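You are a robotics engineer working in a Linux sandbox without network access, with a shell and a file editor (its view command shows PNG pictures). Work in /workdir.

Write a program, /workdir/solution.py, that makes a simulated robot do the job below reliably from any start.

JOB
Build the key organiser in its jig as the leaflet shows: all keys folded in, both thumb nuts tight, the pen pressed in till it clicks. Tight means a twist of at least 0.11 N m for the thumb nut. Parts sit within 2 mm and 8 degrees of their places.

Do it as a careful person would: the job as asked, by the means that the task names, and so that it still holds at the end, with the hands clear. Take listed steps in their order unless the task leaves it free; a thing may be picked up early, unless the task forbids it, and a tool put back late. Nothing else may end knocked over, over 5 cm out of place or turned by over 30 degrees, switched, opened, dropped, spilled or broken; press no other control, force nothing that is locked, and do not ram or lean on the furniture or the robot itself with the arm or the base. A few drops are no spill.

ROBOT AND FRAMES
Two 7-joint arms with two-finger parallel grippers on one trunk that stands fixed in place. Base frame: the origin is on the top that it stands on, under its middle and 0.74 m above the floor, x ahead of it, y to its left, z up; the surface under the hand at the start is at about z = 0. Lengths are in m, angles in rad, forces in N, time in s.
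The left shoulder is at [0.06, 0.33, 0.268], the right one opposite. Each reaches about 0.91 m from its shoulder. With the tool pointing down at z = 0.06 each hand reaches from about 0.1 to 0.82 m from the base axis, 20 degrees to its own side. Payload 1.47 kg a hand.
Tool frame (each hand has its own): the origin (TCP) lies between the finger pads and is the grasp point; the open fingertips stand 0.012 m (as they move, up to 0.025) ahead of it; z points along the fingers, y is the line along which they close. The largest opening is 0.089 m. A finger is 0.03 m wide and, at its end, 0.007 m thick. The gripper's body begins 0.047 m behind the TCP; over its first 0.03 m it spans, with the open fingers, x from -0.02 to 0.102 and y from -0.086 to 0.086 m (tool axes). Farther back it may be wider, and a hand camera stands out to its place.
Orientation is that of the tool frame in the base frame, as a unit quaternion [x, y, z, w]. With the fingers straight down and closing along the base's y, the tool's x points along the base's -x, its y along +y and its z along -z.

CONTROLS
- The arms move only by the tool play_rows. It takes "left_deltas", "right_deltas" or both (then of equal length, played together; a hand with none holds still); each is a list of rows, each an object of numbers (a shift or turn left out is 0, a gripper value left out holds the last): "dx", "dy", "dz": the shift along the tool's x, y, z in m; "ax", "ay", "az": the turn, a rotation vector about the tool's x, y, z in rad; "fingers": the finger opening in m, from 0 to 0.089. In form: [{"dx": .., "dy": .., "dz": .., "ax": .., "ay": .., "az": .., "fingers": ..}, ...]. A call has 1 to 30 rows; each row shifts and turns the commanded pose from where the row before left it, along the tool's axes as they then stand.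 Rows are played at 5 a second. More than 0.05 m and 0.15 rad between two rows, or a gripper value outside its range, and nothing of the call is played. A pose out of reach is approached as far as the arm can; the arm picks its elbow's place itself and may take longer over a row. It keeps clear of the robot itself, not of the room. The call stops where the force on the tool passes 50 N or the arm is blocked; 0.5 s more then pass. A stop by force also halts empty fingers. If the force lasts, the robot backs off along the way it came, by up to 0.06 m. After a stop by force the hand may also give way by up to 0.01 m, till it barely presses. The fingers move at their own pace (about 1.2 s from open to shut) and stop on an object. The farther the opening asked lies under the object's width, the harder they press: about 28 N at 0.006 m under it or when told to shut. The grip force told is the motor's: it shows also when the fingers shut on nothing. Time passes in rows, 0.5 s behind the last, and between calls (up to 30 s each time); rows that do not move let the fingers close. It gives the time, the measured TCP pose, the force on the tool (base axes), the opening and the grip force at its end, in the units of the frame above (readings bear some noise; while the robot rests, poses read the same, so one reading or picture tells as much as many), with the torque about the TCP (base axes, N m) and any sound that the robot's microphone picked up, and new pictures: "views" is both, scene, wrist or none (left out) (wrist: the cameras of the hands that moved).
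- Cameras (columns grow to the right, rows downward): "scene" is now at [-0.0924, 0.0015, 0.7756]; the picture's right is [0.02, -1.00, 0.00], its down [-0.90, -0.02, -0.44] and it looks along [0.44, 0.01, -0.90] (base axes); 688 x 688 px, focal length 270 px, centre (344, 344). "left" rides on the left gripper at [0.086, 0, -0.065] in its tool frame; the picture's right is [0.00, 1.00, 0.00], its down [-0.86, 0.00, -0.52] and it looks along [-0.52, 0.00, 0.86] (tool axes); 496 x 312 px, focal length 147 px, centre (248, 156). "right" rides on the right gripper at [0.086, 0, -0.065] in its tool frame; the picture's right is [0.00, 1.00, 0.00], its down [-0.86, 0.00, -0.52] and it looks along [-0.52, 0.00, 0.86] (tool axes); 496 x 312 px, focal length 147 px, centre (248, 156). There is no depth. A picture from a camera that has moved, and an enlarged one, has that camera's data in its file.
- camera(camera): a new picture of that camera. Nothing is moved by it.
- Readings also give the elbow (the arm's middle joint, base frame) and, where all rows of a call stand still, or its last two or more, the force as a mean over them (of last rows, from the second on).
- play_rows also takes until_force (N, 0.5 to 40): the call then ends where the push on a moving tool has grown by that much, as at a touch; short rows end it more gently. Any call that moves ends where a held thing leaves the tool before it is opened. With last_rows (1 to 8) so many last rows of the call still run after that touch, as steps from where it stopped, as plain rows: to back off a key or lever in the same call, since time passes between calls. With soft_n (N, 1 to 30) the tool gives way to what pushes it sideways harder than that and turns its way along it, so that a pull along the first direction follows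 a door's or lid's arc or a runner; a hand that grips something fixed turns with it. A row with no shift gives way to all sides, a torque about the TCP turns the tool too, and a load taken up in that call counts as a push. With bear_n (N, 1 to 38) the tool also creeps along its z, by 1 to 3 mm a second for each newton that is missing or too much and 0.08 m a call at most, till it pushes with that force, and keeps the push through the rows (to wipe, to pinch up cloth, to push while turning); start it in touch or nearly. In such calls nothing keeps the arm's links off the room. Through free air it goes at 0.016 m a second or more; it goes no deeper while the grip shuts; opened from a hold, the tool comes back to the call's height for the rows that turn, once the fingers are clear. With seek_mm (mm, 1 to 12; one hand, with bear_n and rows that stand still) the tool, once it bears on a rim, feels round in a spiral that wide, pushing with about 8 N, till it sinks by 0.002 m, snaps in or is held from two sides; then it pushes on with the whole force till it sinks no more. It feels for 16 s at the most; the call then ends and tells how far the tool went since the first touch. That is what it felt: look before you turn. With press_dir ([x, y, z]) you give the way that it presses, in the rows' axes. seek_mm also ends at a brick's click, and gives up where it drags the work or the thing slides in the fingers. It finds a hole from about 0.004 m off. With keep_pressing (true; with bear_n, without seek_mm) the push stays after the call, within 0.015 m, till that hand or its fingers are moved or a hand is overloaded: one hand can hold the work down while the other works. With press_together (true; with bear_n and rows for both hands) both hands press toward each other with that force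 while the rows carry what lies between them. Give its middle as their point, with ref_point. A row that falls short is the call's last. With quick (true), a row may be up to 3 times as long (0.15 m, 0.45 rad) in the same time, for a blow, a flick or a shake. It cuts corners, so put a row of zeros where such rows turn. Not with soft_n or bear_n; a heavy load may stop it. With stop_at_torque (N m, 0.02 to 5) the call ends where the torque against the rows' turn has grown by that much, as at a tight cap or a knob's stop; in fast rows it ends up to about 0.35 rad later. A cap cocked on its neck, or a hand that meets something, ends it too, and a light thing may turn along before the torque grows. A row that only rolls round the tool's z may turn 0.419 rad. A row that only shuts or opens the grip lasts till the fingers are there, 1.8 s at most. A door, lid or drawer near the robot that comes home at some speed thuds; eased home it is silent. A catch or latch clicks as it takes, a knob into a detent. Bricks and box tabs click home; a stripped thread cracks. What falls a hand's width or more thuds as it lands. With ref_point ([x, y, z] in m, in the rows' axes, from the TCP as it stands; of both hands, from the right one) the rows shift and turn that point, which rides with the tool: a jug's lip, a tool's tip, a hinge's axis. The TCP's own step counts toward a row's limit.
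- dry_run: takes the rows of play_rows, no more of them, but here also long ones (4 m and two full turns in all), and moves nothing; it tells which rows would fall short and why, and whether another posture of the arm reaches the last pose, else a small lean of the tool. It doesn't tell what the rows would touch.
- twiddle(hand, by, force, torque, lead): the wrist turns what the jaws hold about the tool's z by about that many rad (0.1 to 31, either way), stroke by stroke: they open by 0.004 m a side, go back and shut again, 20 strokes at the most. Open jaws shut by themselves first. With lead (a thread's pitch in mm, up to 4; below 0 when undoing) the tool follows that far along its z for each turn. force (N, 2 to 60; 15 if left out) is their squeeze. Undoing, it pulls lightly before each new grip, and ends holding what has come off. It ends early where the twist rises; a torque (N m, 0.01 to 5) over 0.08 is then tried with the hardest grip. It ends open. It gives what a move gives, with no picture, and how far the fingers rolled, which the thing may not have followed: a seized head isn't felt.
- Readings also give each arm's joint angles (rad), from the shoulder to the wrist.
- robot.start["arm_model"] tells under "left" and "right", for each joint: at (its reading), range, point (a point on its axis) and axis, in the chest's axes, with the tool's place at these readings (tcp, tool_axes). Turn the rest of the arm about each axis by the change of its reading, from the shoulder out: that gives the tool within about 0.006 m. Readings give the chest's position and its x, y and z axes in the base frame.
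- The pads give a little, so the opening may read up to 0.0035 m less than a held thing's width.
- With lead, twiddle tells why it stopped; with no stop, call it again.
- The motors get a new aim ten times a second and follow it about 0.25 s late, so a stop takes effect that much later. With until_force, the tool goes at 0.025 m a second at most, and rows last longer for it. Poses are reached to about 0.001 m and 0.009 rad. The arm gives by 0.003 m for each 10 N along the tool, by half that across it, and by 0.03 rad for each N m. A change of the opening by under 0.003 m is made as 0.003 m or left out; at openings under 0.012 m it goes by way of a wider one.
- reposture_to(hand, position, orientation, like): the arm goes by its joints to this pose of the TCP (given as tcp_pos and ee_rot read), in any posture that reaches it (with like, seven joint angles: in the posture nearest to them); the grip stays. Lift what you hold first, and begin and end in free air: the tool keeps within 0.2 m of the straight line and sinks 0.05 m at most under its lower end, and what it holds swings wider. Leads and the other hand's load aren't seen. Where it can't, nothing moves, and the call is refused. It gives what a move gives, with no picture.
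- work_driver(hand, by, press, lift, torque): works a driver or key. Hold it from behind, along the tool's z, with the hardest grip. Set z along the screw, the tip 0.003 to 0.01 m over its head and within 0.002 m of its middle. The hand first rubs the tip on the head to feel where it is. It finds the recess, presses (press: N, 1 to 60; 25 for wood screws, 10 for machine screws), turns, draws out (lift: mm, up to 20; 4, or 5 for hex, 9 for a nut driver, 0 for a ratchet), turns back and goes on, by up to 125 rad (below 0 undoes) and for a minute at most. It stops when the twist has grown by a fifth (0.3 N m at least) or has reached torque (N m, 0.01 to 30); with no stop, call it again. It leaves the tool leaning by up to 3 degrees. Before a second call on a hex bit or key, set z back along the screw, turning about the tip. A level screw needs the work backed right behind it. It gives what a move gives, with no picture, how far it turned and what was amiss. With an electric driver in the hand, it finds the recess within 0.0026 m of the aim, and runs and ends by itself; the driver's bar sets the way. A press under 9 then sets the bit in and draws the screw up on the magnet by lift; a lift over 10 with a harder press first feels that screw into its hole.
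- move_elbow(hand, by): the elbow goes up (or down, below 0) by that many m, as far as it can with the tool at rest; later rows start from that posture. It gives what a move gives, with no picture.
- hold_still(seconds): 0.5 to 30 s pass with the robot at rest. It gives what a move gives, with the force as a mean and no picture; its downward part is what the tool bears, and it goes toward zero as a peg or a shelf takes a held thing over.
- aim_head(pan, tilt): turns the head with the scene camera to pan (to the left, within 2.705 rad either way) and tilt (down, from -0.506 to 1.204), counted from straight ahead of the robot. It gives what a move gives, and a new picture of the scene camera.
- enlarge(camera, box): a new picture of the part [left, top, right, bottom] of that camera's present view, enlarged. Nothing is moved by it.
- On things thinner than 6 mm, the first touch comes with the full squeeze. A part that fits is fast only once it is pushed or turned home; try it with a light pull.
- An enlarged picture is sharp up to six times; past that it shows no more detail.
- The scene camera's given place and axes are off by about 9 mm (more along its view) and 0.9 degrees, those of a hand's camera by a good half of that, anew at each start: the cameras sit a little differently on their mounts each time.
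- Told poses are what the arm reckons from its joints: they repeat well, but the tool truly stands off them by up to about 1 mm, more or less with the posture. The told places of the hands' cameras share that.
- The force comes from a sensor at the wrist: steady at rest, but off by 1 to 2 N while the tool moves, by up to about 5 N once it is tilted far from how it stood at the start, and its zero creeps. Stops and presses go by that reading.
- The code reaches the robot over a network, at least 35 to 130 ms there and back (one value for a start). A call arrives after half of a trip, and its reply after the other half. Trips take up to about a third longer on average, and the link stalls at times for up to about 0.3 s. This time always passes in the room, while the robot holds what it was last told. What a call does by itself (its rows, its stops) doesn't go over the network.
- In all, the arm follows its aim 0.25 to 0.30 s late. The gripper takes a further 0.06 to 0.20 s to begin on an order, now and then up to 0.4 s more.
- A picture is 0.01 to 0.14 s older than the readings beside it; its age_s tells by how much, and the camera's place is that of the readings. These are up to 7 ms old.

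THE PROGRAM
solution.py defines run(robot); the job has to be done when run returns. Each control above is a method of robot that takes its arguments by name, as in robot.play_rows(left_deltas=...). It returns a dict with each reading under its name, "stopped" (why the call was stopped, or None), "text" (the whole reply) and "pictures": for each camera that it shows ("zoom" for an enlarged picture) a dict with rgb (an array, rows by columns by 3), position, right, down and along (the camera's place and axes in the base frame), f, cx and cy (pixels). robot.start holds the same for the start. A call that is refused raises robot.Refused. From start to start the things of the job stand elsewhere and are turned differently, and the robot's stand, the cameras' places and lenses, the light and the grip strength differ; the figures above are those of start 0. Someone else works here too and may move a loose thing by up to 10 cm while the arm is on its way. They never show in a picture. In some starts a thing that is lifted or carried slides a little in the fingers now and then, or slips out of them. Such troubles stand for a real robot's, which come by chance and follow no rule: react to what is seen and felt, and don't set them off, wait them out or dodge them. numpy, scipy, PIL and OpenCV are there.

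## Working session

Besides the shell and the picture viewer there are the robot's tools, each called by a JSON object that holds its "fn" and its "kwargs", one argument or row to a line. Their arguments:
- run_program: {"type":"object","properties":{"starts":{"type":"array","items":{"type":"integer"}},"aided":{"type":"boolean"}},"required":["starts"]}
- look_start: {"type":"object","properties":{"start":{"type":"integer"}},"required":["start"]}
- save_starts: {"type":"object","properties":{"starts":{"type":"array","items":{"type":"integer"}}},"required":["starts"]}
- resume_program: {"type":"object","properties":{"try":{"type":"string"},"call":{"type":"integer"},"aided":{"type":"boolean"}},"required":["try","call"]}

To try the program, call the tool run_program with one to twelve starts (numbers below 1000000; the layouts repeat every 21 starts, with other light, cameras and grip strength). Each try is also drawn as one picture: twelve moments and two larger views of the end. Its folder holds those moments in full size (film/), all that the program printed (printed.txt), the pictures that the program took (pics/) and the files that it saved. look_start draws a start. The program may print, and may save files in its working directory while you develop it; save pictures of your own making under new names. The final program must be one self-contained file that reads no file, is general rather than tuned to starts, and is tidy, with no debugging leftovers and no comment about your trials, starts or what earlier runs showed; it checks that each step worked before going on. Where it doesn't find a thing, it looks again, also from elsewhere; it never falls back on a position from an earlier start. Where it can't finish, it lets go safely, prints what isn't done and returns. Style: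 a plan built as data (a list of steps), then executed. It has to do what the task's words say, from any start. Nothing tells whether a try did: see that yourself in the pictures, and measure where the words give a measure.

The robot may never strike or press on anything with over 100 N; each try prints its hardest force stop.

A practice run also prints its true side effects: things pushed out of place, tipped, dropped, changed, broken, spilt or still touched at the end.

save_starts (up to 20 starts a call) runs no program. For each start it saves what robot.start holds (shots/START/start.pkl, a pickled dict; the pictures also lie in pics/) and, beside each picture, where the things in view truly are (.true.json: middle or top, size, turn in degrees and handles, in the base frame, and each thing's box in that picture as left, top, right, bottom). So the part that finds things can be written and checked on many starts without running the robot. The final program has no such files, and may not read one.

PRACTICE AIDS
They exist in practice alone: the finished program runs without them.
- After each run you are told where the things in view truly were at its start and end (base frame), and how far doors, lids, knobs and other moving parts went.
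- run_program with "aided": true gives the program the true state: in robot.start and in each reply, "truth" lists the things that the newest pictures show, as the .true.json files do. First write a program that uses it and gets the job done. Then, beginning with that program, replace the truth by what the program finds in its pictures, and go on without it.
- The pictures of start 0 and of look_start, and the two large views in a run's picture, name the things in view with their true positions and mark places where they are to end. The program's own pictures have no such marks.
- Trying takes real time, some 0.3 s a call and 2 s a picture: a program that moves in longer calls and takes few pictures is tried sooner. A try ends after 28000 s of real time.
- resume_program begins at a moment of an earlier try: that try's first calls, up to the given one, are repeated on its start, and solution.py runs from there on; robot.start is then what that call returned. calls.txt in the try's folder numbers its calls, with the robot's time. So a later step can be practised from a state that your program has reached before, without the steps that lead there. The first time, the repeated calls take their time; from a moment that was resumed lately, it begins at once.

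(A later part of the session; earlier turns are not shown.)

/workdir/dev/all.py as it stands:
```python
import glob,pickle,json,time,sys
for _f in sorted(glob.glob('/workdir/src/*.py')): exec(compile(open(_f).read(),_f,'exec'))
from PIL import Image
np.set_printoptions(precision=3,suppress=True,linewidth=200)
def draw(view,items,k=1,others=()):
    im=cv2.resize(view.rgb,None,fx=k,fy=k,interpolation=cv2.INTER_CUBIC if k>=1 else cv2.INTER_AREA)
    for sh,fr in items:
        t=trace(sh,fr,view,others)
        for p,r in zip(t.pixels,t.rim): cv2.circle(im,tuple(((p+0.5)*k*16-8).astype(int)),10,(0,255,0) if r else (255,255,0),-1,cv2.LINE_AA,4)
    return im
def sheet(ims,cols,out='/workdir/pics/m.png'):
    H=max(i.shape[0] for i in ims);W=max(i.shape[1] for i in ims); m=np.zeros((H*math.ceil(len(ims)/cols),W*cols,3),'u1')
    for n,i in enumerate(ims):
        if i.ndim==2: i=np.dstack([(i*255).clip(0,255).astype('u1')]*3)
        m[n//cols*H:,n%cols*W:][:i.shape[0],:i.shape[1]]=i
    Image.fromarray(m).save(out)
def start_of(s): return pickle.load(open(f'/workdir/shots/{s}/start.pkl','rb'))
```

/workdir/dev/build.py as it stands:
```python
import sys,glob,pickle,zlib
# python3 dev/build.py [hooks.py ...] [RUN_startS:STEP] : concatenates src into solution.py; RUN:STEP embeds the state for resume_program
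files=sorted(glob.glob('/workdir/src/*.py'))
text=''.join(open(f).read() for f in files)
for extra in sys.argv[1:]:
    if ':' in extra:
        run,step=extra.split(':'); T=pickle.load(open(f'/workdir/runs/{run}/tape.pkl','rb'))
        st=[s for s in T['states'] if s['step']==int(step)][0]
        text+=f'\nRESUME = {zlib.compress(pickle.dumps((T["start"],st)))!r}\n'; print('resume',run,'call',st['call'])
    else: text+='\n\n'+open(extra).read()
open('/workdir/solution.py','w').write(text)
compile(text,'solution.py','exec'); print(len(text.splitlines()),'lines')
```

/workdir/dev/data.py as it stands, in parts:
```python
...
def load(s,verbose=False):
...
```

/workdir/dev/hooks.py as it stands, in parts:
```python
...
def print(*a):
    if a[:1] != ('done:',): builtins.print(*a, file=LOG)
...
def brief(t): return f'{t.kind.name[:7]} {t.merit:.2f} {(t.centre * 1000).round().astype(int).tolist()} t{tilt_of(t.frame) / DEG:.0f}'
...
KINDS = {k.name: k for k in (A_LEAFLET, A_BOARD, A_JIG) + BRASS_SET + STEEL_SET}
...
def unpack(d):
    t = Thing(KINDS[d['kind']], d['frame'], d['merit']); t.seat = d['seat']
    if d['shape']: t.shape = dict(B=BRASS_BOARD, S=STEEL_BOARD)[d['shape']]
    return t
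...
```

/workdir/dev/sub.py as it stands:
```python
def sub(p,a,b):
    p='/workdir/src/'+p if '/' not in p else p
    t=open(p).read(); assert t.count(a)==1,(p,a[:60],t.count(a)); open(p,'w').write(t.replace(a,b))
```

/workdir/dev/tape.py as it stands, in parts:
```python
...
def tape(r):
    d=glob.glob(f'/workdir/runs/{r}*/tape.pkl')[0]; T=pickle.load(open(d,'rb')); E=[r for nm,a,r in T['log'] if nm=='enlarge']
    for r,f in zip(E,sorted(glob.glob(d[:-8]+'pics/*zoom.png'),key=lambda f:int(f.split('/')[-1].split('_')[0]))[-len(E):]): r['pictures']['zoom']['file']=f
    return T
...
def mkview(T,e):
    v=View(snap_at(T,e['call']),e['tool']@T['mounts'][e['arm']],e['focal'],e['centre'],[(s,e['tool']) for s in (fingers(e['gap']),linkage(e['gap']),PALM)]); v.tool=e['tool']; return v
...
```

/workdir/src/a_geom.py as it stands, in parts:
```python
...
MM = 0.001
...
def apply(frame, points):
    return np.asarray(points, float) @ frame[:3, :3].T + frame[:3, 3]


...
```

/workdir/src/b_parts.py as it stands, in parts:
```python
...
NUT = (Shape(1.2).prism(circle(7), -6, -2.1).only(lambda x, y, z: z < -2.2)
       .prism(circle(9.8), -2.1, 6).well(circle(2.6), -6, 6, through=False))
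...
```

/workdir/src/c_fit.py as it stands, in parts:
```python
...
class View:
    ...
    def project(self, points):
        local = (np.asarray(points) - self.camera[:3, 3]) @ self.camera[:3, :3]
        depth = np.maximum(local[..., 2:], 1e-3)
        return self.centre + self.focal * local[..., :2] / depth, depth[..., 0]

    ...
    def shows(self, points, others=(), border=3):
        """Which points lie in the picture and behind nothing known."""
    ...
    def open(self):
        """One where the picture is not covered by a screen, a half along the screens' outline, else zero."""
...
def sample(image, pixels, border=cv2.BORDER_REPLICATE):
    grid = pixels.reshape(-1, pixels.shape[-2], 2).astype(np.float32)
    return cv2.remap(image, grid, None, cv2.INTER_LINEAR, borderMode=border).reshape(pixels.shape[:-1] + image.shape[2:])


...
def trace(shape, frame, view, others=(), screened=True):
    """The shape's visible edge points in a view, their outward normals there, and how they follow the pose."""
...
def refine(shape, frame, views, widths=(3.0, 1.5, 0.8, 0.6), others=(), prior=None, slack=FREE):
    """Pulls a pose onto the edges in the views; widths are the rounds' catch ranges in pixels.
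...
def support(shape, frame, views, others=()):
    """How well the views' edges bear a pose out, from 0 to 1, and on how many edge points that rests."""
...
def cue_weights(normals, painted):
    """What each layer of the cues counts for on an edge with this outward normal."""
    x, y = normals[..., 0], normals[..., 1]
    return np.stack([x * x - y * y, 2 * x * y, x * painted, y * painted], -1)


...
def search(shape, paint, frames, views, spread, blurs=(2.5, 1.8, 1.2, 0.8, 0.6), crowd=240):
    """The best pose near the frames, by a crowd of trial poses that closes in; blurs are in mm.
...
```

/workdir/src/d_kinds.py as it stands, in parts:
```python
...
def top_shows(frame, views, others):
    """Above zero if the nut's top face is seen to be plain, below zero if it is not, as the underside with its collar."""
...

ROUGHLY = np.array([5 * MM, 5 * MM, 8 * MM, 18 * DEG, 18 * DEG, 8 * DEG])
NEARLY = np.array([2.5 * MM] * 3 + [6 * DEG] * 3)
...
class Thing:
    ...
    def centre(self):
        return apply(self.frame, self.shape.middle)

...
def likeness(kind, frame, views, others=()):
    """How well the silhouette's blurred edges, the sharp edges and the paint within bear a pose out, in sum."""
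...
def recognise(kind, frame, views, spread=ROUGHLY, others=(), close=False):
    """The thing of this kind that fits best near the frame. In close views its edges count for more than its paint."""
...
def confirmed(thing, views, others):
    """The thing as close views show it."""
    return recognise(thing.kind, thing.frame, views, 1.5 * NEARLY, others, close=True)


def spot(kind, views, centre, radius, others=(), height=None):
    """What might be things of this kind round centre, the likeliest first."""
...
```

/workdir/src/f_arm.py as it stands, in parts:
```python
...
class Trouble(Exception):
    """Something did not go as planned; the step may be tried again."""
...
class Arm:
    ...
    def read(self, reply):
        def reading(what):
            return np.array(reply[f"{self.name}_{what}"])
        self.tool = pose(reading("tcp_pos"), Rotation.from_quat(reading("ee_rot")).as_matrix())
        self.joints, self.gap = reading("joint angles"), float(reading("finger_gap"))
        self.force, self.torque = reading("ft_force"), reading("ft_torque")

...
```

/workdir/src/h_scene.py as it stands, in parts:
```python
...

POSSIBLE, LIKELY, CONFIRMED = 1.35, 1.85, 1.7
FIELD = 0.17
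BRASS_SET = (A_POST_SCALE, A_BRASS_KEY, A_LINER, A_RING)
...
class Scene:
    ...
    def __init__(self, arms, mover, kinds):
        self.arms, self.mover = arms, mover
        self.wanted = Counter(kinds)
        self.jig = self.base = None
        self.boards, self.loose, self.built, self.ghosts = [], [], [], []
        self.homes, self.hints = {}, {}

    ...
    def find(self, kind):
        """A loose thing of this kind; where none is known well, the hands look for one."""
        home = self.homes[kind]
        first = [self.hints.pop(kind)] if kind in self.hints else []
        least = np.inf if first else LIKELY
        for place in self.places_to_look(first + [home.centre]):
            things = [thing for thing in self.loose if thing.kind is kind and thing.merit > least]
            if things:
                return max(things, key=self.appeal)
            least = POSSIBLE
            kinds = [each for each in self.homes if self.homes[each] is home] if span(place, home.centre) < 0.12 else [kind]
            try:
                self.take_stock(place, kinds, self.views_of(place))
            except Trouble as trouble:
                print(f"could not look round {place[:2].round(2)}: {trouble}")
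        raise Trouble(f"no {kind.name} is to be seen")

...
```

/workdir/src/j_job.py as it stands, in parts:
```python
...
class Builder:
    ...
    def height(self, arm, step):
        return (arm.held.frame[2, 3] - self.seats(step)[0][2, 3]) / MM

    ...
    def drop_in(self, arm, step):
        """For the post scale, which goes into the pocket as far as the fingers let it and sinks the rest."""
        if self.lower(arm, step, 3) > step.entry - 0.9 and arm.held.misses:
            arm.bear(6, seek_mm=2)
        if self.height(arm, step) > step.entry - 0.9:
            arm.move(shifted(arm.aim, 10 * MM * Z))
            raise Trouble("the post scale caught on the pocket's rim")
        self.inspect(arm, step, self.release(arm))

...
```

```bash
cd /workdir && export OMP_NUM_THREADS=1 && grep -n -A8 "def tape" dev/tape.py; cat > /tmp/a.py <<'E'
exec(open('/workdir/dev/kin.py').read())
T=pickle.load(open('/workdir/runs/028_start1/tape.pkl','rb'))
for i in list(range(383,393))+list(range(399,403)):
    nm,a,r=T['log'][i]
    if nm=='reposture_to':
        print(i+1,a['hand'],np.round(a['position'],3),np.round(a['like'],2), r if isinstance(r,str) else 'ok')
    elif isinstance(r,dict) and 'left_joint angles' in r: print(i+1,nm,list(a)[:1],np.round(r['left_joint angles'],2),np.round(r['left_tcp_pos'],2),np.round(r['right_joint angles'],2),np.round(r['right_tcp_pos'],2))
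print(T['states'][-1]['sides']); print(np.round(T['start']['arm_model']['right']['range'],2).T)
E
python3 /tmp/a.py
```

```text
2:def tape(r):
3-    d=glob.glob(f'/workdir/runs/{r}*/tape.pkl')[0]; T=pickle.load(open(d,'rb')); E=[r for nm,a,r in T['log'] if nm=='enlarge']
4-    for r,f in zip(E,sorted(glob.glob(d[:-8]+'pics/*zoom.png'),key=lambda f:int(f.split('/')[-1].split('_')[0]))[-len(E):]): r['pictures']['zoom']['file']=f
5-    return T
6-def show(T,a,b,h=None,n=260):
7-    for i in range(a-1,min(b,len(T['log']))):
8-        nm,ar,r=T['log'][i]
9-        if isinstance(r,str): print(i+1,nm,'REFUSED',r[:n]); continue
10-        if nm in('enlarge','dry_run'): continue
384 play_rows ['right_deltas'] [-1.28 -0.59  1.06  2.2   0.53  1.3  -1.59] [0.46 0.33 0.25] [-0.78 -0.06 -0.08  2.86 -0.02  0.34 -2.41] [ 0.25 -0.56  0.02]
385 play_rows ['right_deltas'] [-1.28 -0.59  1.06  2.2   0.53  1.3  -1.59] [0.46 0.33 0.25] [-0.78 -0.12 -0.09  2.86 -0.03  0.39 -2.41] [ 0.25 -0.56  0.03]
386 play_rows ['right_deltas'] [-1.28 -0.59  1.06  2.2   0.53  1.3  -1.59] [0.46 0.33 0.25] [-0.78 -0.35 -0.09  2.83 -0.05  0.66 -2.39] [ 0.25 -0.56  0.09]
387 right [ 0.262 -0.442  0.109] [-0.63 -0.41 -0.07  2.79  0.23  1.06 -2.27] ok
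388 right [ 0.31  -0.014  0.193] [ 0.34  0.35  0.    2.88  2.16  1.98 -2.03] ok
389 play_rows ['right_deltas'] [-1.28 -0.59  1.06  2.2   0.53  1.3  -1.59] [0.46 0.33 0.25] [ 0.32  0.22  0.04  2.92  2.2   1.92 -1.96] [ 0.31 -0.02  0.22]
390 right [ 0.25  -0.014  0.207] [ 0.46 -0.37  0.    2.82  1.47  1.18  1.93] it found no way there; nothing moved
391 right [ 0.324 -0.012  0.214] [ 0.61 -0.39  0.    2.69  1.32  0.75  1.84] it found no way there; nothing moved
392 right [ 0.335 -0.009  0.207] [0.33 0.19 0.   2.2  1.05 1.55 1.87] it found no way there; nothing moved
393 right [ 0.336 -0.009  0.199] [0.27 0.48 0.   2.06 1.14 1.85 2.11] it found no way there; nothing moved
400 right [ 0.123 -0.031  0.197] [ 0.51 -0.09  0.02  2.71  1.14  1.61 -0.76] ok
401 right [ 0.265 -0.116  0.099] [ 0.74 -0.02  0.    2.45  0.1   1.14  0.16] ok
403 play_rows ['right_deltas'] [-1.28 -0.59  1.06  2.2   0.53  1.3  -1.59] [0.46 0.33 0.25] [0.68 0.15 0.06 2.49 0.1  0.93 0.14] [ 0.26 -0.12  0.03]
[np.float64(-0.7908309376281559), np.float64(0.3873579181825419)]
[[-3.05 -2.02 -3.05 -0.05 -3.05 -1.66 -3.05]
 [ 3.05  2.06  3.05  3.16  3.05  3.11  3.05]]
```

```bash
cd /workdir && export OMP_NUM_THREADS=1 && python3 - <<'E'
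exec(open('/workdir/dev/sub.py').read())
sub('d_kinds.py','''    """The thing as close views show it."""
    return recognise(thing.kind, thing.frame, views, 1.5 * NEARLY, others, close=True)
''','''    """The thing as close views show it. If it fits poorly as it was thought to lie, it is sought afresh round there."""
    fits = [recognise(thing.kind, thing.frame, views, 1.5 * NEARLY, others, close=True)]
    if fits[0].merit < SURE:
        nearby = [each for each in spot(thing.kind, views, thing.centre, 15 * MM, others, max(thing.centre[2] - 8 * MM, 4 * MM))
                  if np.linalg.norm(each.centre - thing.centre) < 25 * MM]
        fits += [recognise(thing.kind, each.frame, views, NEARLY, others, close=True) for each in nearby[:2]]
    return max(fits, key=lambda each: each.merit)
''')
sub('d_kinds.py','''ROUGHLY = np.array''','''POSSIBLE, CONFIRMED, LIKELY, SURE = 1.35, 1.7, 1.85, 2.4
ROUGHLY = np.array''')
sub('h_scene.py','''POSSIBLE, LIKELY, CONFIRMED = 1.35, 1.85, 1.7
''','')
E
sed -i 's#glob.glob(f./workdir/runs/{r}\*/tape.pkl.)\[0\]#sorted(glob.glob(f"/workdir/runs/{r}*/tape.pkl"),key=len)[0]#' dev/tape.py; sed -n 3p dev/tape.py | cut -c1-100
python3 dev/build.py dev/hooks.py
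cat > dev/t_low.py <<'E'
# close looks that were logged with a low merit: python3 dev/t_low.py part/of [glob]
exec(open('/workdir/dev/kin.py').read())
import re
part,of=map(int,sys.argv[1].split('/')); n=0
for d in sorted(glob.glob('/workdir/runs/'+(sys.argv[2] if len(sys.argv)>2 else '02[5-9]')+'_start*/tape.pkl')):
    run=d.split('/')[-2]; T=tape(run)
    C=[v for v in T['views'] if v['why']=='confirm']
    for a in range(0,len(C)-1,2):
        n+=1
        if n%of!=part: continue
        th=unpack(C[a]['thing']); views=[mkview(T,e) for e in C[a:a+2]]
        others=[(t.shape,t.frame) for t in map(unpack,C[a]['loose']) if t.merit>LIKELY and not np.allclose(t.frame,th.frame)]
        others+=[(KINDS[k].shape,C[a]['base']@s) for k,s in C[a]['built']]
        if likeness(th.kind,refine(th.shape,th.frame,views,(4,2.5,1.5,.8,.6),others),views,others)>2.15: continue
        first=recognise(th.kind, th.frame, views, 1.5 * NEARLY, others, close=True)
        if first.merit>SURE: continue
        truth=[e for c in C[a:a+2] for e in T['log'][c['call']-1][2].get('truth',[]) if {'pen':'mini pen','post scale':'post scale','pen scale':'pen scale'}.get(th.kind.name,th.kind.name.split()[0]) in e['name']]
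        t=min(truth,key=lambda e:np.linalg.norm(th.centre-e['centre']),default=None)
        t0=time.time(); seen=confirmed(th,views,others); t0=time.time()-t0
        print(run,C[a]['call'],brief(first),'->',brief(seen),'true',t and (np.round(np.array(t['centre'])*1000).tolist(),t['tilt']),'%.0fs'%t0,flush=True)
E
(timeout 560 python3 dev/t_low.py 0/2 > /tmp/c0.txt 2>&1 &) ; timeout 560 python3 dev/t_low.py 1/2 > /tmp/c1.txt 2>&1; sleep 15; cat /tmp/c0.txt /tmp/c1.txt | cut -c1-170
```

```text
    d=sorted(glob.glob(f"/workdir/runs/{r}*/tape.pkl"),key=len)[0]; T=pickle.load(open(d,'rb')); E=[
2410 lines
025_start2 155 brass k 2.18 [266, 379, 12] t33 y-97 -> brass k 2.18 [266, 379, 12] t33 y-97 true ([267.0, 379.0, 14.0], 34) 7s
025_start2 195 brass k 2.14 [266, 379, 12] t33 y-97 -> brass k 2.14 [266, 379, 12] t33 y-97 true ([267.0, 379.0, 14.0], 34) 8s
025_start2 235 brass k 2.11 [267, 378, 14] t33 y-97 -> brass k 2.12 [267, 378, 14] t33 y-97 true ([267.0, 379.0, 14.0], 34) 7s
025_start5 228 post sc 1.63 [329, -366, 33] t0 y90 -> post sc 2.16 [329, -360, 33] t0 y90 true ([113.0, 155.0, 8.0], 113) 5s
025_start5 365 post sc 0.00 [331, -359, 27] t8 y88 -> post sc 2.16 [329, -360, 33] t0 y90 true ([113.0, 155.0, 8.0], 113) 9s
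025_start6 97 brass k 2.40 [227, 206, 18] t0 y-91 -> brass k 2.40 [227, 206, 18] t0 y-91 true ([227.0, 207.0, 17.0], 0) 8s
025_start7 294 thumb n 2.36 [256, -414, 14] t0 y-0 -> thumb n 2.36 [256, -414, 14] t0 y0 true ([257.0, -414.0, 14.0], 0) 7s
026_start10 294 spacer  1.14 [382, 304, 19] t73 y-85 -> spacer  1.16 [382, 304, 19] t73 y-85 true ([288.0, 223.0, 17.0], 90) 6s
026_start10 398 spacer  1.54 [353, 83, 32] t79 y103 -> spacer  1.54 [353, 83, 32] t79 y103 true ([319.0, 79.0, 36.0], 75) 6s
026_start10 425 spacer  0.00 [391, 223, 58] t39 y117 -> spacer  1.10 [362, 222, 40] t54 y-91 true ([409.0, 102.0, 28.0], 0) 5s
026_start11 82 brass k 2.39 [230, 307, 17] t0 y-90 -> brass k 2.39 [230, 307, 17] t0 y-90 true ([230.0, 308.0, 17.0], 0) 9s
026_start4 76 post sc 1.89 [284, 106, 32] t0 y161 -> post sc 2.83 [284, 109, 32] t12 y162 true ([283.0, 108.0, 32.0], 13) 6s
026_start4 500 thumb n 2.31 [267, -294, 14] t0 y0 -> thumb n 2.31 [267, -294, 14] t0 y0 true ([267.0, -294.0, 14.0], 0) 12s
026_start9 342 thumb n 2.08 [303, -283, 14] t0 y-0 -> thumb n 2.08 [303, -283, 14] t0 y-0 true ([303.0, -283.0, 14.0], 0) 16s
027_start0 376 thumb n 2.32 [198, -272, 9] t53 y179 -> thumb n 2.32 [198, -272, 9] t53 y179 true ([198.0, -272.0, 10.0], 53) 15s
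027_start10 310 thumb n 2.27 [386, -333, 15] t0 y0 -> thumb n 2.27 [386, -333, 15] t0 y0 true ([386.0, -332.0, 14.0], 0) 14s
027_start10 370 thumb n 2.09 [386, -333, 15] t0 y0 -> thumb n 2.09 [386, -333, 15] t0 y-0 true ([386.0, -332.0, 14.0], 0) 16s
027_start2 116 brass k 2.21 [267, 379, 14] t32 y-97 -> brass k 2.21 [267, 379, 14] t32 y-97 true ([266.0, 379.0, 14.0], 33) 7s
027_start2 135 brass k 1.92 [266, 380, 13] t32 y-97 -> brass k 1.92 [266, 380, 13] t32 y-97 true ([266.0, 379.0, 14.0], 33) 8s
027_start2 201 brass k 2.01 [266, 379, 12] t32 y-97 -> brass k 2.01 [266, 379, 12] t32 y-97 true ([266.0, 379.0, 14.0], 33) 7s
028_start1 343 thumb n 2.06 [320, -513, 14] t0 y0 -> thumb n 2.07 [320, -513, 14] t0 y0 true ([321.0, -513.0, 14.0], 0) 13s
028_start11 267 spacer  2.27 [230, 232, 17] t4 y-9 -> spacer  2.27 [230, 232, 17] t4 y-3 true ([230.0, 232.0, 18.0], 0) 8s
028_start11 514 pen 2.11 [280, -157, 9] t102 y91 -> pen 2.13 [280, -157, 9] t101 y91 true ([280.0, -158.0, 8.0], 91) 38s
028_start11 548 pen 2.00 [312, -78, 15] t15 y22 -> pen 3.11 [308, -80, 6] t0 y-158 true ([310.0, -79.0, 7.0], 0) 23s
028_start15 570 thumb n 2.25 [250, 69, 44] t177 y148 -> thumb n 2.25 [250, 69, 44] t177 y148 true ([250.0, 69.0, 44.0], 180) 11s
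028_start15 628 thumb n 2.24 [251, 69, 44] t177 y148 -> thumb n 2.24 [251, 69, 44] t177 y148 true ([250.0, 69.0, 44.0], 180) 11s
025_start2 134 brass k 2.32 [266, 379, 13] t32 y-97 -> brass k 2.32 [266, 379, 13] t32 y-97 true ([267.0, 379.0, 14.0], 34) 7s
025_start2 175 brass k 2.31 [266, 379, 13] t32 y-97 -> brass k 2.32 [266, 379, 13] t32 y-97 true ([267.0, 379.0, 14.0], 34) 7s
025_start2 215 brass k 2.13 [267, 378, 14] t33 y-97 -> brass k 2.13 [267, 378, 14] t33 y-97 true ([267.0, 379.0, 14.0], 34) 7s
025_start5 170 post sc 1.54 [329, -333, 34] t0 y90 -> post sc 1.54 [329, -333, 34] t0 y90 true ([113.0, 155.0, 8.0], 113) 11s
025_start5 263 post sc 1.24 [128, 151, 34] t0 y74 -> post sc 1.82 [139, 162, 19] t67 y75 true ([113.0, 155.0, 8.0], 113) 12s
025_start5 425 post sc 2.14 [329, -360, 33] t0 y90 -> post sc 2.15 [329, -360, 33] t0 y90 true ([113.0, 155.0, 8.0], 113) 6s
025_start6 124 liner 2.25 [276, 178, 17] t0 y89 -> liner 2.25 [276, 178, 17] t0 y89 true ([276.0, 178.0, 17.0], 0) 8s
026_start10 408 spacer  1.78 [353, 83, 27] t90 y112 -> spacer  1.78 [353, 83, 27] t90 y112 true ([319.0, 79.0, 36.0], 75) 3s
026_start11 301 spacer  2.28 [185, 232, 18] t4 y-8 -> spacer  2.30 [185, 232, 18] t4 y-6 true ([185.0, 232.0, 18.0], 0) 7s
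026_start8 315 thumb n 2.24 [387, -168, 9] t90 y55 -> thumb n 2.24 [387, -168, 9] t90 y55 true ([388.0, -167.0, 10.0], 90) 11s
027_start10 387 thumb n 0.70 [384, -249, 10] t90 y-178 -> thumb n 1.19 [384, -250, 10] t86 y179 true ([386.0, -332.0, 14.0], 0) 14s
027_start14 435 pen 2.38 [419, -359, 6] t180 y-38 -> pen 2.38 [419, -359, 6] t180 y-38 true ([418.0, -359.0, 7.0], 177) 20s
027_start2 127 brass k 2.29 [266, 379, 13] t32 y-97 -> brass k 2.29 [266, 379, 13] t32 y-97 true ([266.0, 379.0, 14.0], 33) 8s
027_start2 153 brass k 2.29 [266, 379, 13] t32 y-97 -> brass k 2.29 [266, 379, 13] t32 y-97 true ([266.0, 379.0, 14.0], 33) 7s
027_start2 173 brass k 2.17 [266, 379, 13] t32 y-97 -> brass k 2.17 [266, 379, 13] t32 y-97 true ([266.0, 379.0, 14.0], 33) 8s
027_start2 242 brass k 2.05 [266, 379, 13] t32 y-97 -> brass k 2.05 [266, 379, 13] t32 y-97 true ([266.0, 379.0, 14.0], 33) 7s
027_start7 307 thumb n 2.32 [257, -413, 15] t0 y0 -> thumb n 2.32 [257, -413, 15] t0 y-0 true ([257.0, -414.0, 14.0], 0) 7s
028_start11 299 spacer  2.30 [185, 232, 18] t4 y17 -> spacer  2.32 [185, 232, 18] t4 y8 true ([185.0, 232.0, 18.0], 0) 6s
028_start11 485 pen 2.03 [281, -159, 10] t86 y91 -> pen 2.03 [281, -159, 10] t86 y91 true ([280.0, -158.0, 8.0], 91) 27s
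028_start11 505 pen 2.18 [277, -156, 3] t90 y85 -> pen 2.18 [277, -156, 3] t90 y85 true ([280.0, -158.0, 8.0], 91) 30s
028_start11 537 pen 1.87 [311, -77, 17] t146 y25 -> pen 3.18 [309, -79, 7] t0 y-158 true ([310.0, -79.0, 7.0], 0) 22s
028_start13 325 thumb n 2.29 [242, -128, 10] t90 y68 -> thumb n 2.29 [242, -128, 10] t90 y68 true ([242.0, -128.0, 10.0], 90) 13s
028_start15 96 brass k 2.31 [235, 358, 16] t0 y-90 -> brass k 2.32 [235, 358, 16] t0 y-90 true ([235.0, 358.0, 17.0], 0) 7s
028_start15 426 thumb n 1.39 [231, 85, 24] t180 y180 -> thumb n 1.39 [231, 85, 24] t180 y180 true ([231.0, 85.0, 24.0], 180) 12s
028_start15 502 thumb n 2.33 [250, 69, 44] t177 y168 -> thumb n 2.33 [250, 69, 44] t177 y160 true ([250.0, 69.0, 44.0], 180) 10s
028_start15 650 thumb n 2.21 [378, 60, 11] t87 y-1 -> thumb n 2.21 [378, 60, 11] t87 y-1 true ([378.0, 60.0, 10.0], 90) 9s
028_start16 98 brass k 2.04 [282, 413, 16] t0 y-92 -> brass k 2.04 [282, 413, 16] t0 y-92 true ([282.0, 414.0, 17.0], 0) 6s
```

```bash
cd /workdir && export OMP_NUM_THREADS=1 && cat > /tmp/a.py <<'E'
exec(open('/workdir/dev/kin.py').read())
ims=[]
for run,call in (('028_start15',426),('028_start1',343),('026_start9',342),('027_start10',370)):
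    T=tape(run)
    C=[v for v in T['views'] if v['why']=='confirm']
    a=[v['call'] for v in C].index(call)
    th=unpack(C[a]['thing']); views=[mkview(T,e) for e in C[a:a+2]]
    others=[(t.shape,t.frame) for t in map(unpack,C[a]['loose']) if t.merit>LIKELY and not np.allclose(t.frame,th.frame)]
    others+=[(KINDS[k].shape,C[a]['base']@s) for k,s in C[a]['built']]
    s=recognise(th.kind, th.frame, views, 1.5 * NEARLY, others, close=True); kind=th.kind; frame=s.frame
    for view in views:
        found = trace(kind.shape, frame, view, others)
        edges = kind.shape.edges[found.index]
        rim = found.rim & (edges[:, 13] == 1) & (edges[:, 15] < 0)
        pixels, normals, scale = found.pixels[rim][None], found.normals[rim], found.scale[rim, None] * MM
        cues = sample(view.cues(kind.paint, 1.5 ** round(math.log(max(0.6 * scale.mean(), 1), 1.5))), pixels)
        col=sample(view.tone, pixels - 1.8 * scale * normals)
        print(run,rim.sum(),'cue',(cues * cue_weights(normals, True)).sum(-1).mean().round(2),'paint',kind.paint(col).mean().round(2),np.percentile(col.max(-1),(10,50,90)),'sup',support(kind.shape, frame, [view], others),view.shows(apply(frame, NUT.skin), others).mean().round(2), top_shows(frame,[view],others))
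        p=view.project(th.centre[None])[0][0].astype(int)
        ims.append(np.pad(view.rgb,((100,100),(100,100),(0,0)))[p[1]:p[1]+200,p[0]:p[0]+200].copy())
sheet(ims,4)
E
python3 /tmp/a.py
```

```text
028_start15 68 cue 0.91 paint 0.13 [ 54.611 102.691 112.149] sup (np.float64(0.5510429041014793), 87) 0.86 0.0
028_start15 76 cue 0.8 paint 0.2 [ 39.199 107.649 120.508] sup (np.float64(0.5211554822623704), 104) 0.93 0.0
028_start1 63 cue 0.66 paint 0.37 [  9.087 109.544 126.329] sup (np.float64(0.46419659877640485), 97) 1.0 0.4
028_start1 63 cue 0.93 paint 0.51 [14.632 64.783 82.628] sup (np.float64(0.5922406951820021), 97) 1.0 0.4
026_start9 63 cue 0.58 paint 0.36 [  8.576 108.399 131.359] sup (np.float64(0.5258442216830251), 96) 1.0 0.4
026_start9 63 cue 0.85 paint 0.4 [14.671 75.829 91.673] sup (np.float64(0.6301814019152856), 97) 1.0 0.4
027_start10 63 cue 0.66 paint 0.34 [ 12.247 116.169 138.162] sup (np.float64(0.5520868623948197), 97) 1.0 0.4
027_start10 63 cue 0.85 paint 0.4 [21.963 73.746 89.019] sup (np.float64(0.5873579021554015), 96) 1.0 0.4
```

View /workdir/pics/m.png

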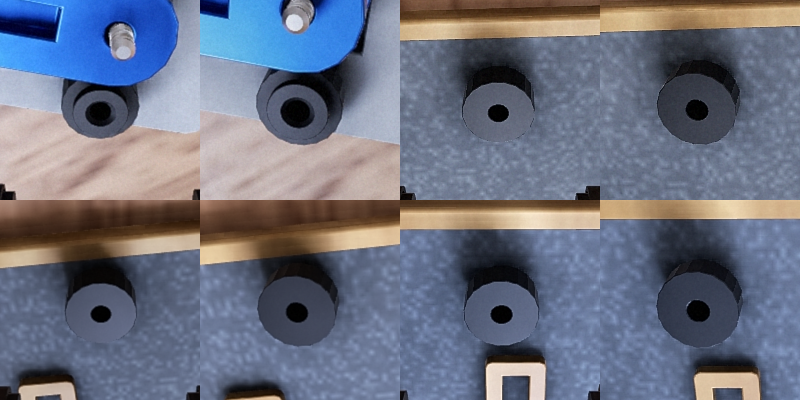

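```bash
cd /workdir && export OMP_NUM_THREADS=1 && python3 - <<'E'
exec(open('/workdir/dev/sub.py').read())
sub('h_scene.py','''        raise Trouble(f"no {kind.name} is to be seen")''','''        self.ghosts = []
        raise Trouble(f"no {kind.name} is to be seen")''')
E
for r in runs/02[6-8]_start*; do awk -v r=${r#runs/} '/STEP 0/{f=1} /STEP 1$/{f=0} f&&/over/{o=$0} f&&/ held /{h=$0} f&&/lowered/{print r, substr(o,index(o,"cost"),22), "|", substr($0,index($0,"to"),6), substr($0,index($0,"off"),18), substr($0,index($0,"err"),40)}' $r/log.txt; done; sed -n '/STEP 0/,/STEP 1$/p' runs/028_start18/log.txt | cut -c1-170
```

```text
026_start0 cost 1.5 w26 lean18  [ | to 2.9 off [0.52 0.05] t= err [ 0.14 -0.08 -0.04] t0 y135.0
026_start1 cost 0.8 w26 lean14  [ | to 2.8 off [ 0.12 -0.32]  err [-0.45 -0.73  0.41] t0 y83.0
026_start10 cost 0.7 w26 lean8  [  | to 3.9 off [ 0.48 -0.13]  err [0.02 0.29 0.24] t0 y-162.0
026_start10 cost 0.7 w26 lean8  [  | to 3.5 off [ 0.07 -0.14]  err [-0.09  0.06 -0.02] t0 y-162.0
026_start11 cost 0.8 w26 lean16  [ | to 2.2 off [-0.2  -0.62]  err [ 0.06  0.08 -0.31] t0 y-123.0
026_start12 cost 0.7 w26 lean0  [  | to 2.8 off [ 0.02 -0.1 ]  err [ 0.36 -0.19 -0.51] t0 y81.0
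026_start2 cost 2.2 w5 lean16  [  | to 3.9 off [ 0.27 -0.  ]  err [-0.14 -0.56 -0.15] t0 y125.0
026_start2 cost 2.2 w5 lean16  [  | to 3.9 off [ 0.18 -0.11]  err [-0.16 -0.55 -0.21] t0 y125.0
026_start4 cost 1.4 w5 lean0  [ 1 | to -0. off [-0.23 -0.65]  err [1.32 0.41 0.88] t0 y161.0
026_start5 cost 1.6 w26 lean28  [ | to 3.0 off [-0.18  0.25]  err [ 0.2   0.54 -0.93] t1 y124.0
026_start7 cost 0.7 w26 lean11  [ | to 3.2 off [-0.12 -0.72]  err [ 0.23  0.29 -0.02] t0 y138.0
026_start8 cost 1.7 w5 lean30  [- | to 2.9 off [-0.04 -0.46]  err [-0.3   0.64 -0.78] t0 y-9.0
026_start9 cost 1.1 w26 lean17  [ | to 3.2 off [-0.15 -0.47]  err [ 0.18 -0.31 -0.43] t0 y-119.0
027_start0 cost 1.5 w26 lean18  [ | to 3.3 off [-0.1  -0.29]  err [-0.   -0.37  0.3 ] t0 y135.0
027_start10 cost 1.6 w5 lean22  [  | to -0. off [0.15 0.06] t= err [ 0.18  1.07 -0.8 ] t0 y-162.0
027_start14 cost 1.0 w26 lean0  [  | to 4.9 off [ 0.12 -0.19]  err [ 0.42  0.17 -0.3 ] t0 y-155.0
027_start14 cost 1.0 w26 lean0  [  | to 4.8 off [-0.12 -0.01]  err [1.74 0.09 0.94] t0 y25.0
027_start14 cost 0.7 w26 lean0  [  | to 3.3 off [ 0.01 -0.32]  err [1.09 0.23 0.25] t0 y25.0
027_start2 cost 2.2 w5 lean16  [  | to 0.1 off [ 0.24 -0.42]  err [ 0.14 -0.42  0.07] t0 y125.0
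027_start7 cost 0.8 w26 lean11  [ | to 3.7 off [-0.15  0.17]  err [-0.08 -0.35  0.24] t0 y138.0
028_start1 cost 0.8 w26 lean12  [ | to 3.6 off [ 0.06 -0.36]  err [-0.49 -0.67  0.13] t0 y83.0
028_start11 cost 0.8 w26 lean16  [ | to 3.1 off [-0.14 -0.08]  err [-0.24  0.09 -0.53] t1 y-123.0
028_start13 cost 0.7 w26 lean7  [  | to 3.8 off [-0.33 -0.36]  err [-0.51  0.06  0.68] t0 y7.0
028_start13 cost 0.7 w26 lean7  [  | to 3.7 off [-0.43  0.22]  err [-0.33  0.06  0.69] t0 y-173.0
028_start15 cost 0.7 w26 lean10  [ | to 3.1 off [-0.1  0.1] t= err [-0.08  0.03  0.53] t0 y49.0
028_start16 cost 0.7 w26 lean9  [- | to 2.7 off [0.44 0.37] t= err [-0.1   0.36  0.42] t0 y104.0
028_start17 cost 1.4 w5 lean0  [ 0 | to 3.6 off [ 0.58 -0.7 ]  err [-0.37 -0.31 -0.03] t0 y-95.0
028_start18 cost 0.7 w26 lean7  [- | to 3.8 off [0.19 0.13] t= err [-0.43 -0.72  0.22] t0 y-113.0
028_start18 cost 0.7 w26 lean7  [- | to 4.0 off [0.08 0.07] t= err [-0.12 -0.16  0.56] t0 y67.0
028_start18 cost 0.7 w26 lean0  [  | to 3.5 off [ 0.24 -0.03]  err [-0.33 -0.48 -0.01] t0 y-113.0
028_start19 cost 0.8 w26 lean12  [ | to 3.2 off [ 0.13 -0.43]  err [ 0.08 -0.36 -0.34] t0 y6.0
STEP 0
 #35 over left fit cost 0.7 w26 lean7  [-0.15  0.14  0.04  2.27 -0.01  0.86  2.79]
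 #44 confirm left post sc 2.93 [476, 378, 23] t7 166 err [ 0.79 -0.44 -0.41] t7 y-14.0
 #47 closed gap 25.9 bite 2.5 grip-plan [ 0.08  0.03 -0.3 ]
 #61 held [-0.17 -0.   -0.33  0.19  0.06  0.04] 0.66 gap 25.9 err [-0.56 -0.61  0.22] t0 y-113.0
 #61 jig True [ 1.17  0.72  0.04  0.1  -0.08 -0.31] z0.0 sup 0.83
 #63 lowered to 3.8 of 4.6 F [-0.1  0.1  0.6] off [0.19 0.13] t=94.4 err [-0.43 -0.72  0.22] t0 y-113.0
the post scale caught on the pocket's rim
 #76 held [ 0.1   0.06 -0.13 -0.06  0.05 -0.04] 0.61 gap 25.9 err [-0.51 -0.4   0.26] t0 y67.0
 #76 jig True [ 0.27  0.5   0.07 -0.28  0.19 -0.  ] z0.1 sup 0.73
 #78 lowered to 4.0 of 4.6 F [-0.1  0.1  0.6] off [0.08 0.07] t=107.0 err [-0.12 -0.16  0.56] t0 y67.0
  #79 play_rows stopped: stopped in row 2 (left hand): it sank and bears again, or is held from two sides; the commanded pose is now th
  #79 play_rows says ['the left tool went since the first touch: [0.0001, -0.0005, 0.0]']
 #79 bore 6 {'seek_mm': 2} [390.4 130.4  43.3] [-0.6  0.4  1.6] err [0.28 0.41 0.46] t0 y67.0
the post scale caught on the pocket's rim
 #88 laid post sc 2.93 [220, 140, 16] t0
 #90 over left fit cost 0.7 w26 lean0  [ 0.87 -0.57  0.    2.98 -0.    0.73 -1.75]
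 #98 confirm left post sc 2.84 [220, 140, 16] t0 -150 err [-0.17 -0.08  0.17] t0 y30.0
 #101 closed gap 25.9 bite 2.5 grip-plan [-0.2   0.06  0.02]
 #114 held [-0.04 -0.01 -0.22  0.04  0.    0.1 ] 0.67 gap 25.9 err [-0.04 -0.44  0.49] t0 y-113.0
 #114 jig True [-0.25 -0.27 -0.08  0.3  -0.2   0.02] z0.0 sup 0.82
 #116 lowered to 3.5 of 4.6 F [-0.2  0.8  0.4] off [ 0.24 -0.03] t=156.1 err [-0.33 -0.48 -0.01] t0 y-113.0
 #121 jig True [ 0.36  0.03  0.29 -0.    0.11 -0.17] z0.3 sup 0.71 posts [0.03 0.22] 0.28
 #121 lies True [0.8 0.8] [ 0.06 -0.02  0.09 -0.12 -0.13 -0.01]
 #121 seated True err [-0.19 -0.55  0.77] t0 y-113.0
STEP 1
```

```bash
cd /workdir && python3 - <<'E'
exec(open('/workdir/dev/sub.py').read())
sub('j_job.py',"> step.entry - 0.9 and arm.held.misses","> step.entry - 0.55 and arm.held.misses")
sub('j_job.py',"if self.height(arm, step) > step.entry - 0.9:","if self.height(arm, step) > step.entry - 0.55:")
E
python3 - <<'E'
import re,glob
for f in sorted(glob.glob('/workdir/runs/02[6-8]_start*/log.txt')):
    tot=0;out=[]
    for l in open(f):
        if 'of 7.8' in l: tot=0
        m=re.search(r"fingers rolled: ([\d.]+)', 'strokes: (\d+)",l)
        if m:
            tot+=float(m[1])
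            if 'rose to' in l: out.append((round(tot,1),float(m[1]),int(m[2])))
    print(f.split('/')[-2],out)
E
```

```text
026_start0 []
026_start1 [(38.2, 4.171, 4), (38.1, 3.718, 4)]
026_start10 []
026_start11 [(38.3, 1.484, 3), (37.9, 4.067, 4)]
026_start12 [(37.9, 1.92, 3), (37.8, 2.217, 3)]
026_start13 []
026_start2 []
026_start4 [(37.6, 2.304, 3), (38.0, 3.595, 4)]
026_start5 [(37.8, 4.468, 4), (37.9, 4.922, 4)]
026_start7 []
026_start8 [(38.0, 4.468, 4), (37.7, 4.014, 4)]
026_start9 [(38.0, 4.974, 4), (37.9, 4.747, 4)]
027_start0 [(37.7, 4.503, 4), (37.7, 5.411, 4)]
027_start1 []
027_start10 [(37.8, 1.466, 3), (38.1, 2.286, 3)]
027_start13 []
027_start14 [(38.1, 4.049, 4), (38.3, 1.484, 3)]
027_start15 []
027_start2 [(38.0, 1.484, 3), (37.5, 5.393, 4)]
027_start7 [(37.6, 4.608, 4), (38.0, 4.503, 4)]
028_start1 [(38.1, 4.608, 4), (37.9, 4.049, 4)]
028_start11 [(37.8, 3.019, 4), (37.8, 4.957, 4)]
028_start13 [(37.9, 4.032, 4), (37.8, 1.868, 3)]
028_start15 [(38.0, 3.595, 4), (37.9, 1.466, 3)]
028_start16 [(37.7, 4.52, 4), (38.3, 1.501, 3)]
028_start17 [(37.6, 6.318, 5), (38.0, 4.014, 4)]
028_start18 [(38.3, 6.336, 5), (37.8, 4.957, 4)]
028_start19 [(38.6, 1.431, 3), (37.8, 4.939, 4)]
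```

```bash
cd /workdir && python3 dev/build.py dev/hooks.py
```

```text
2411 lines
```

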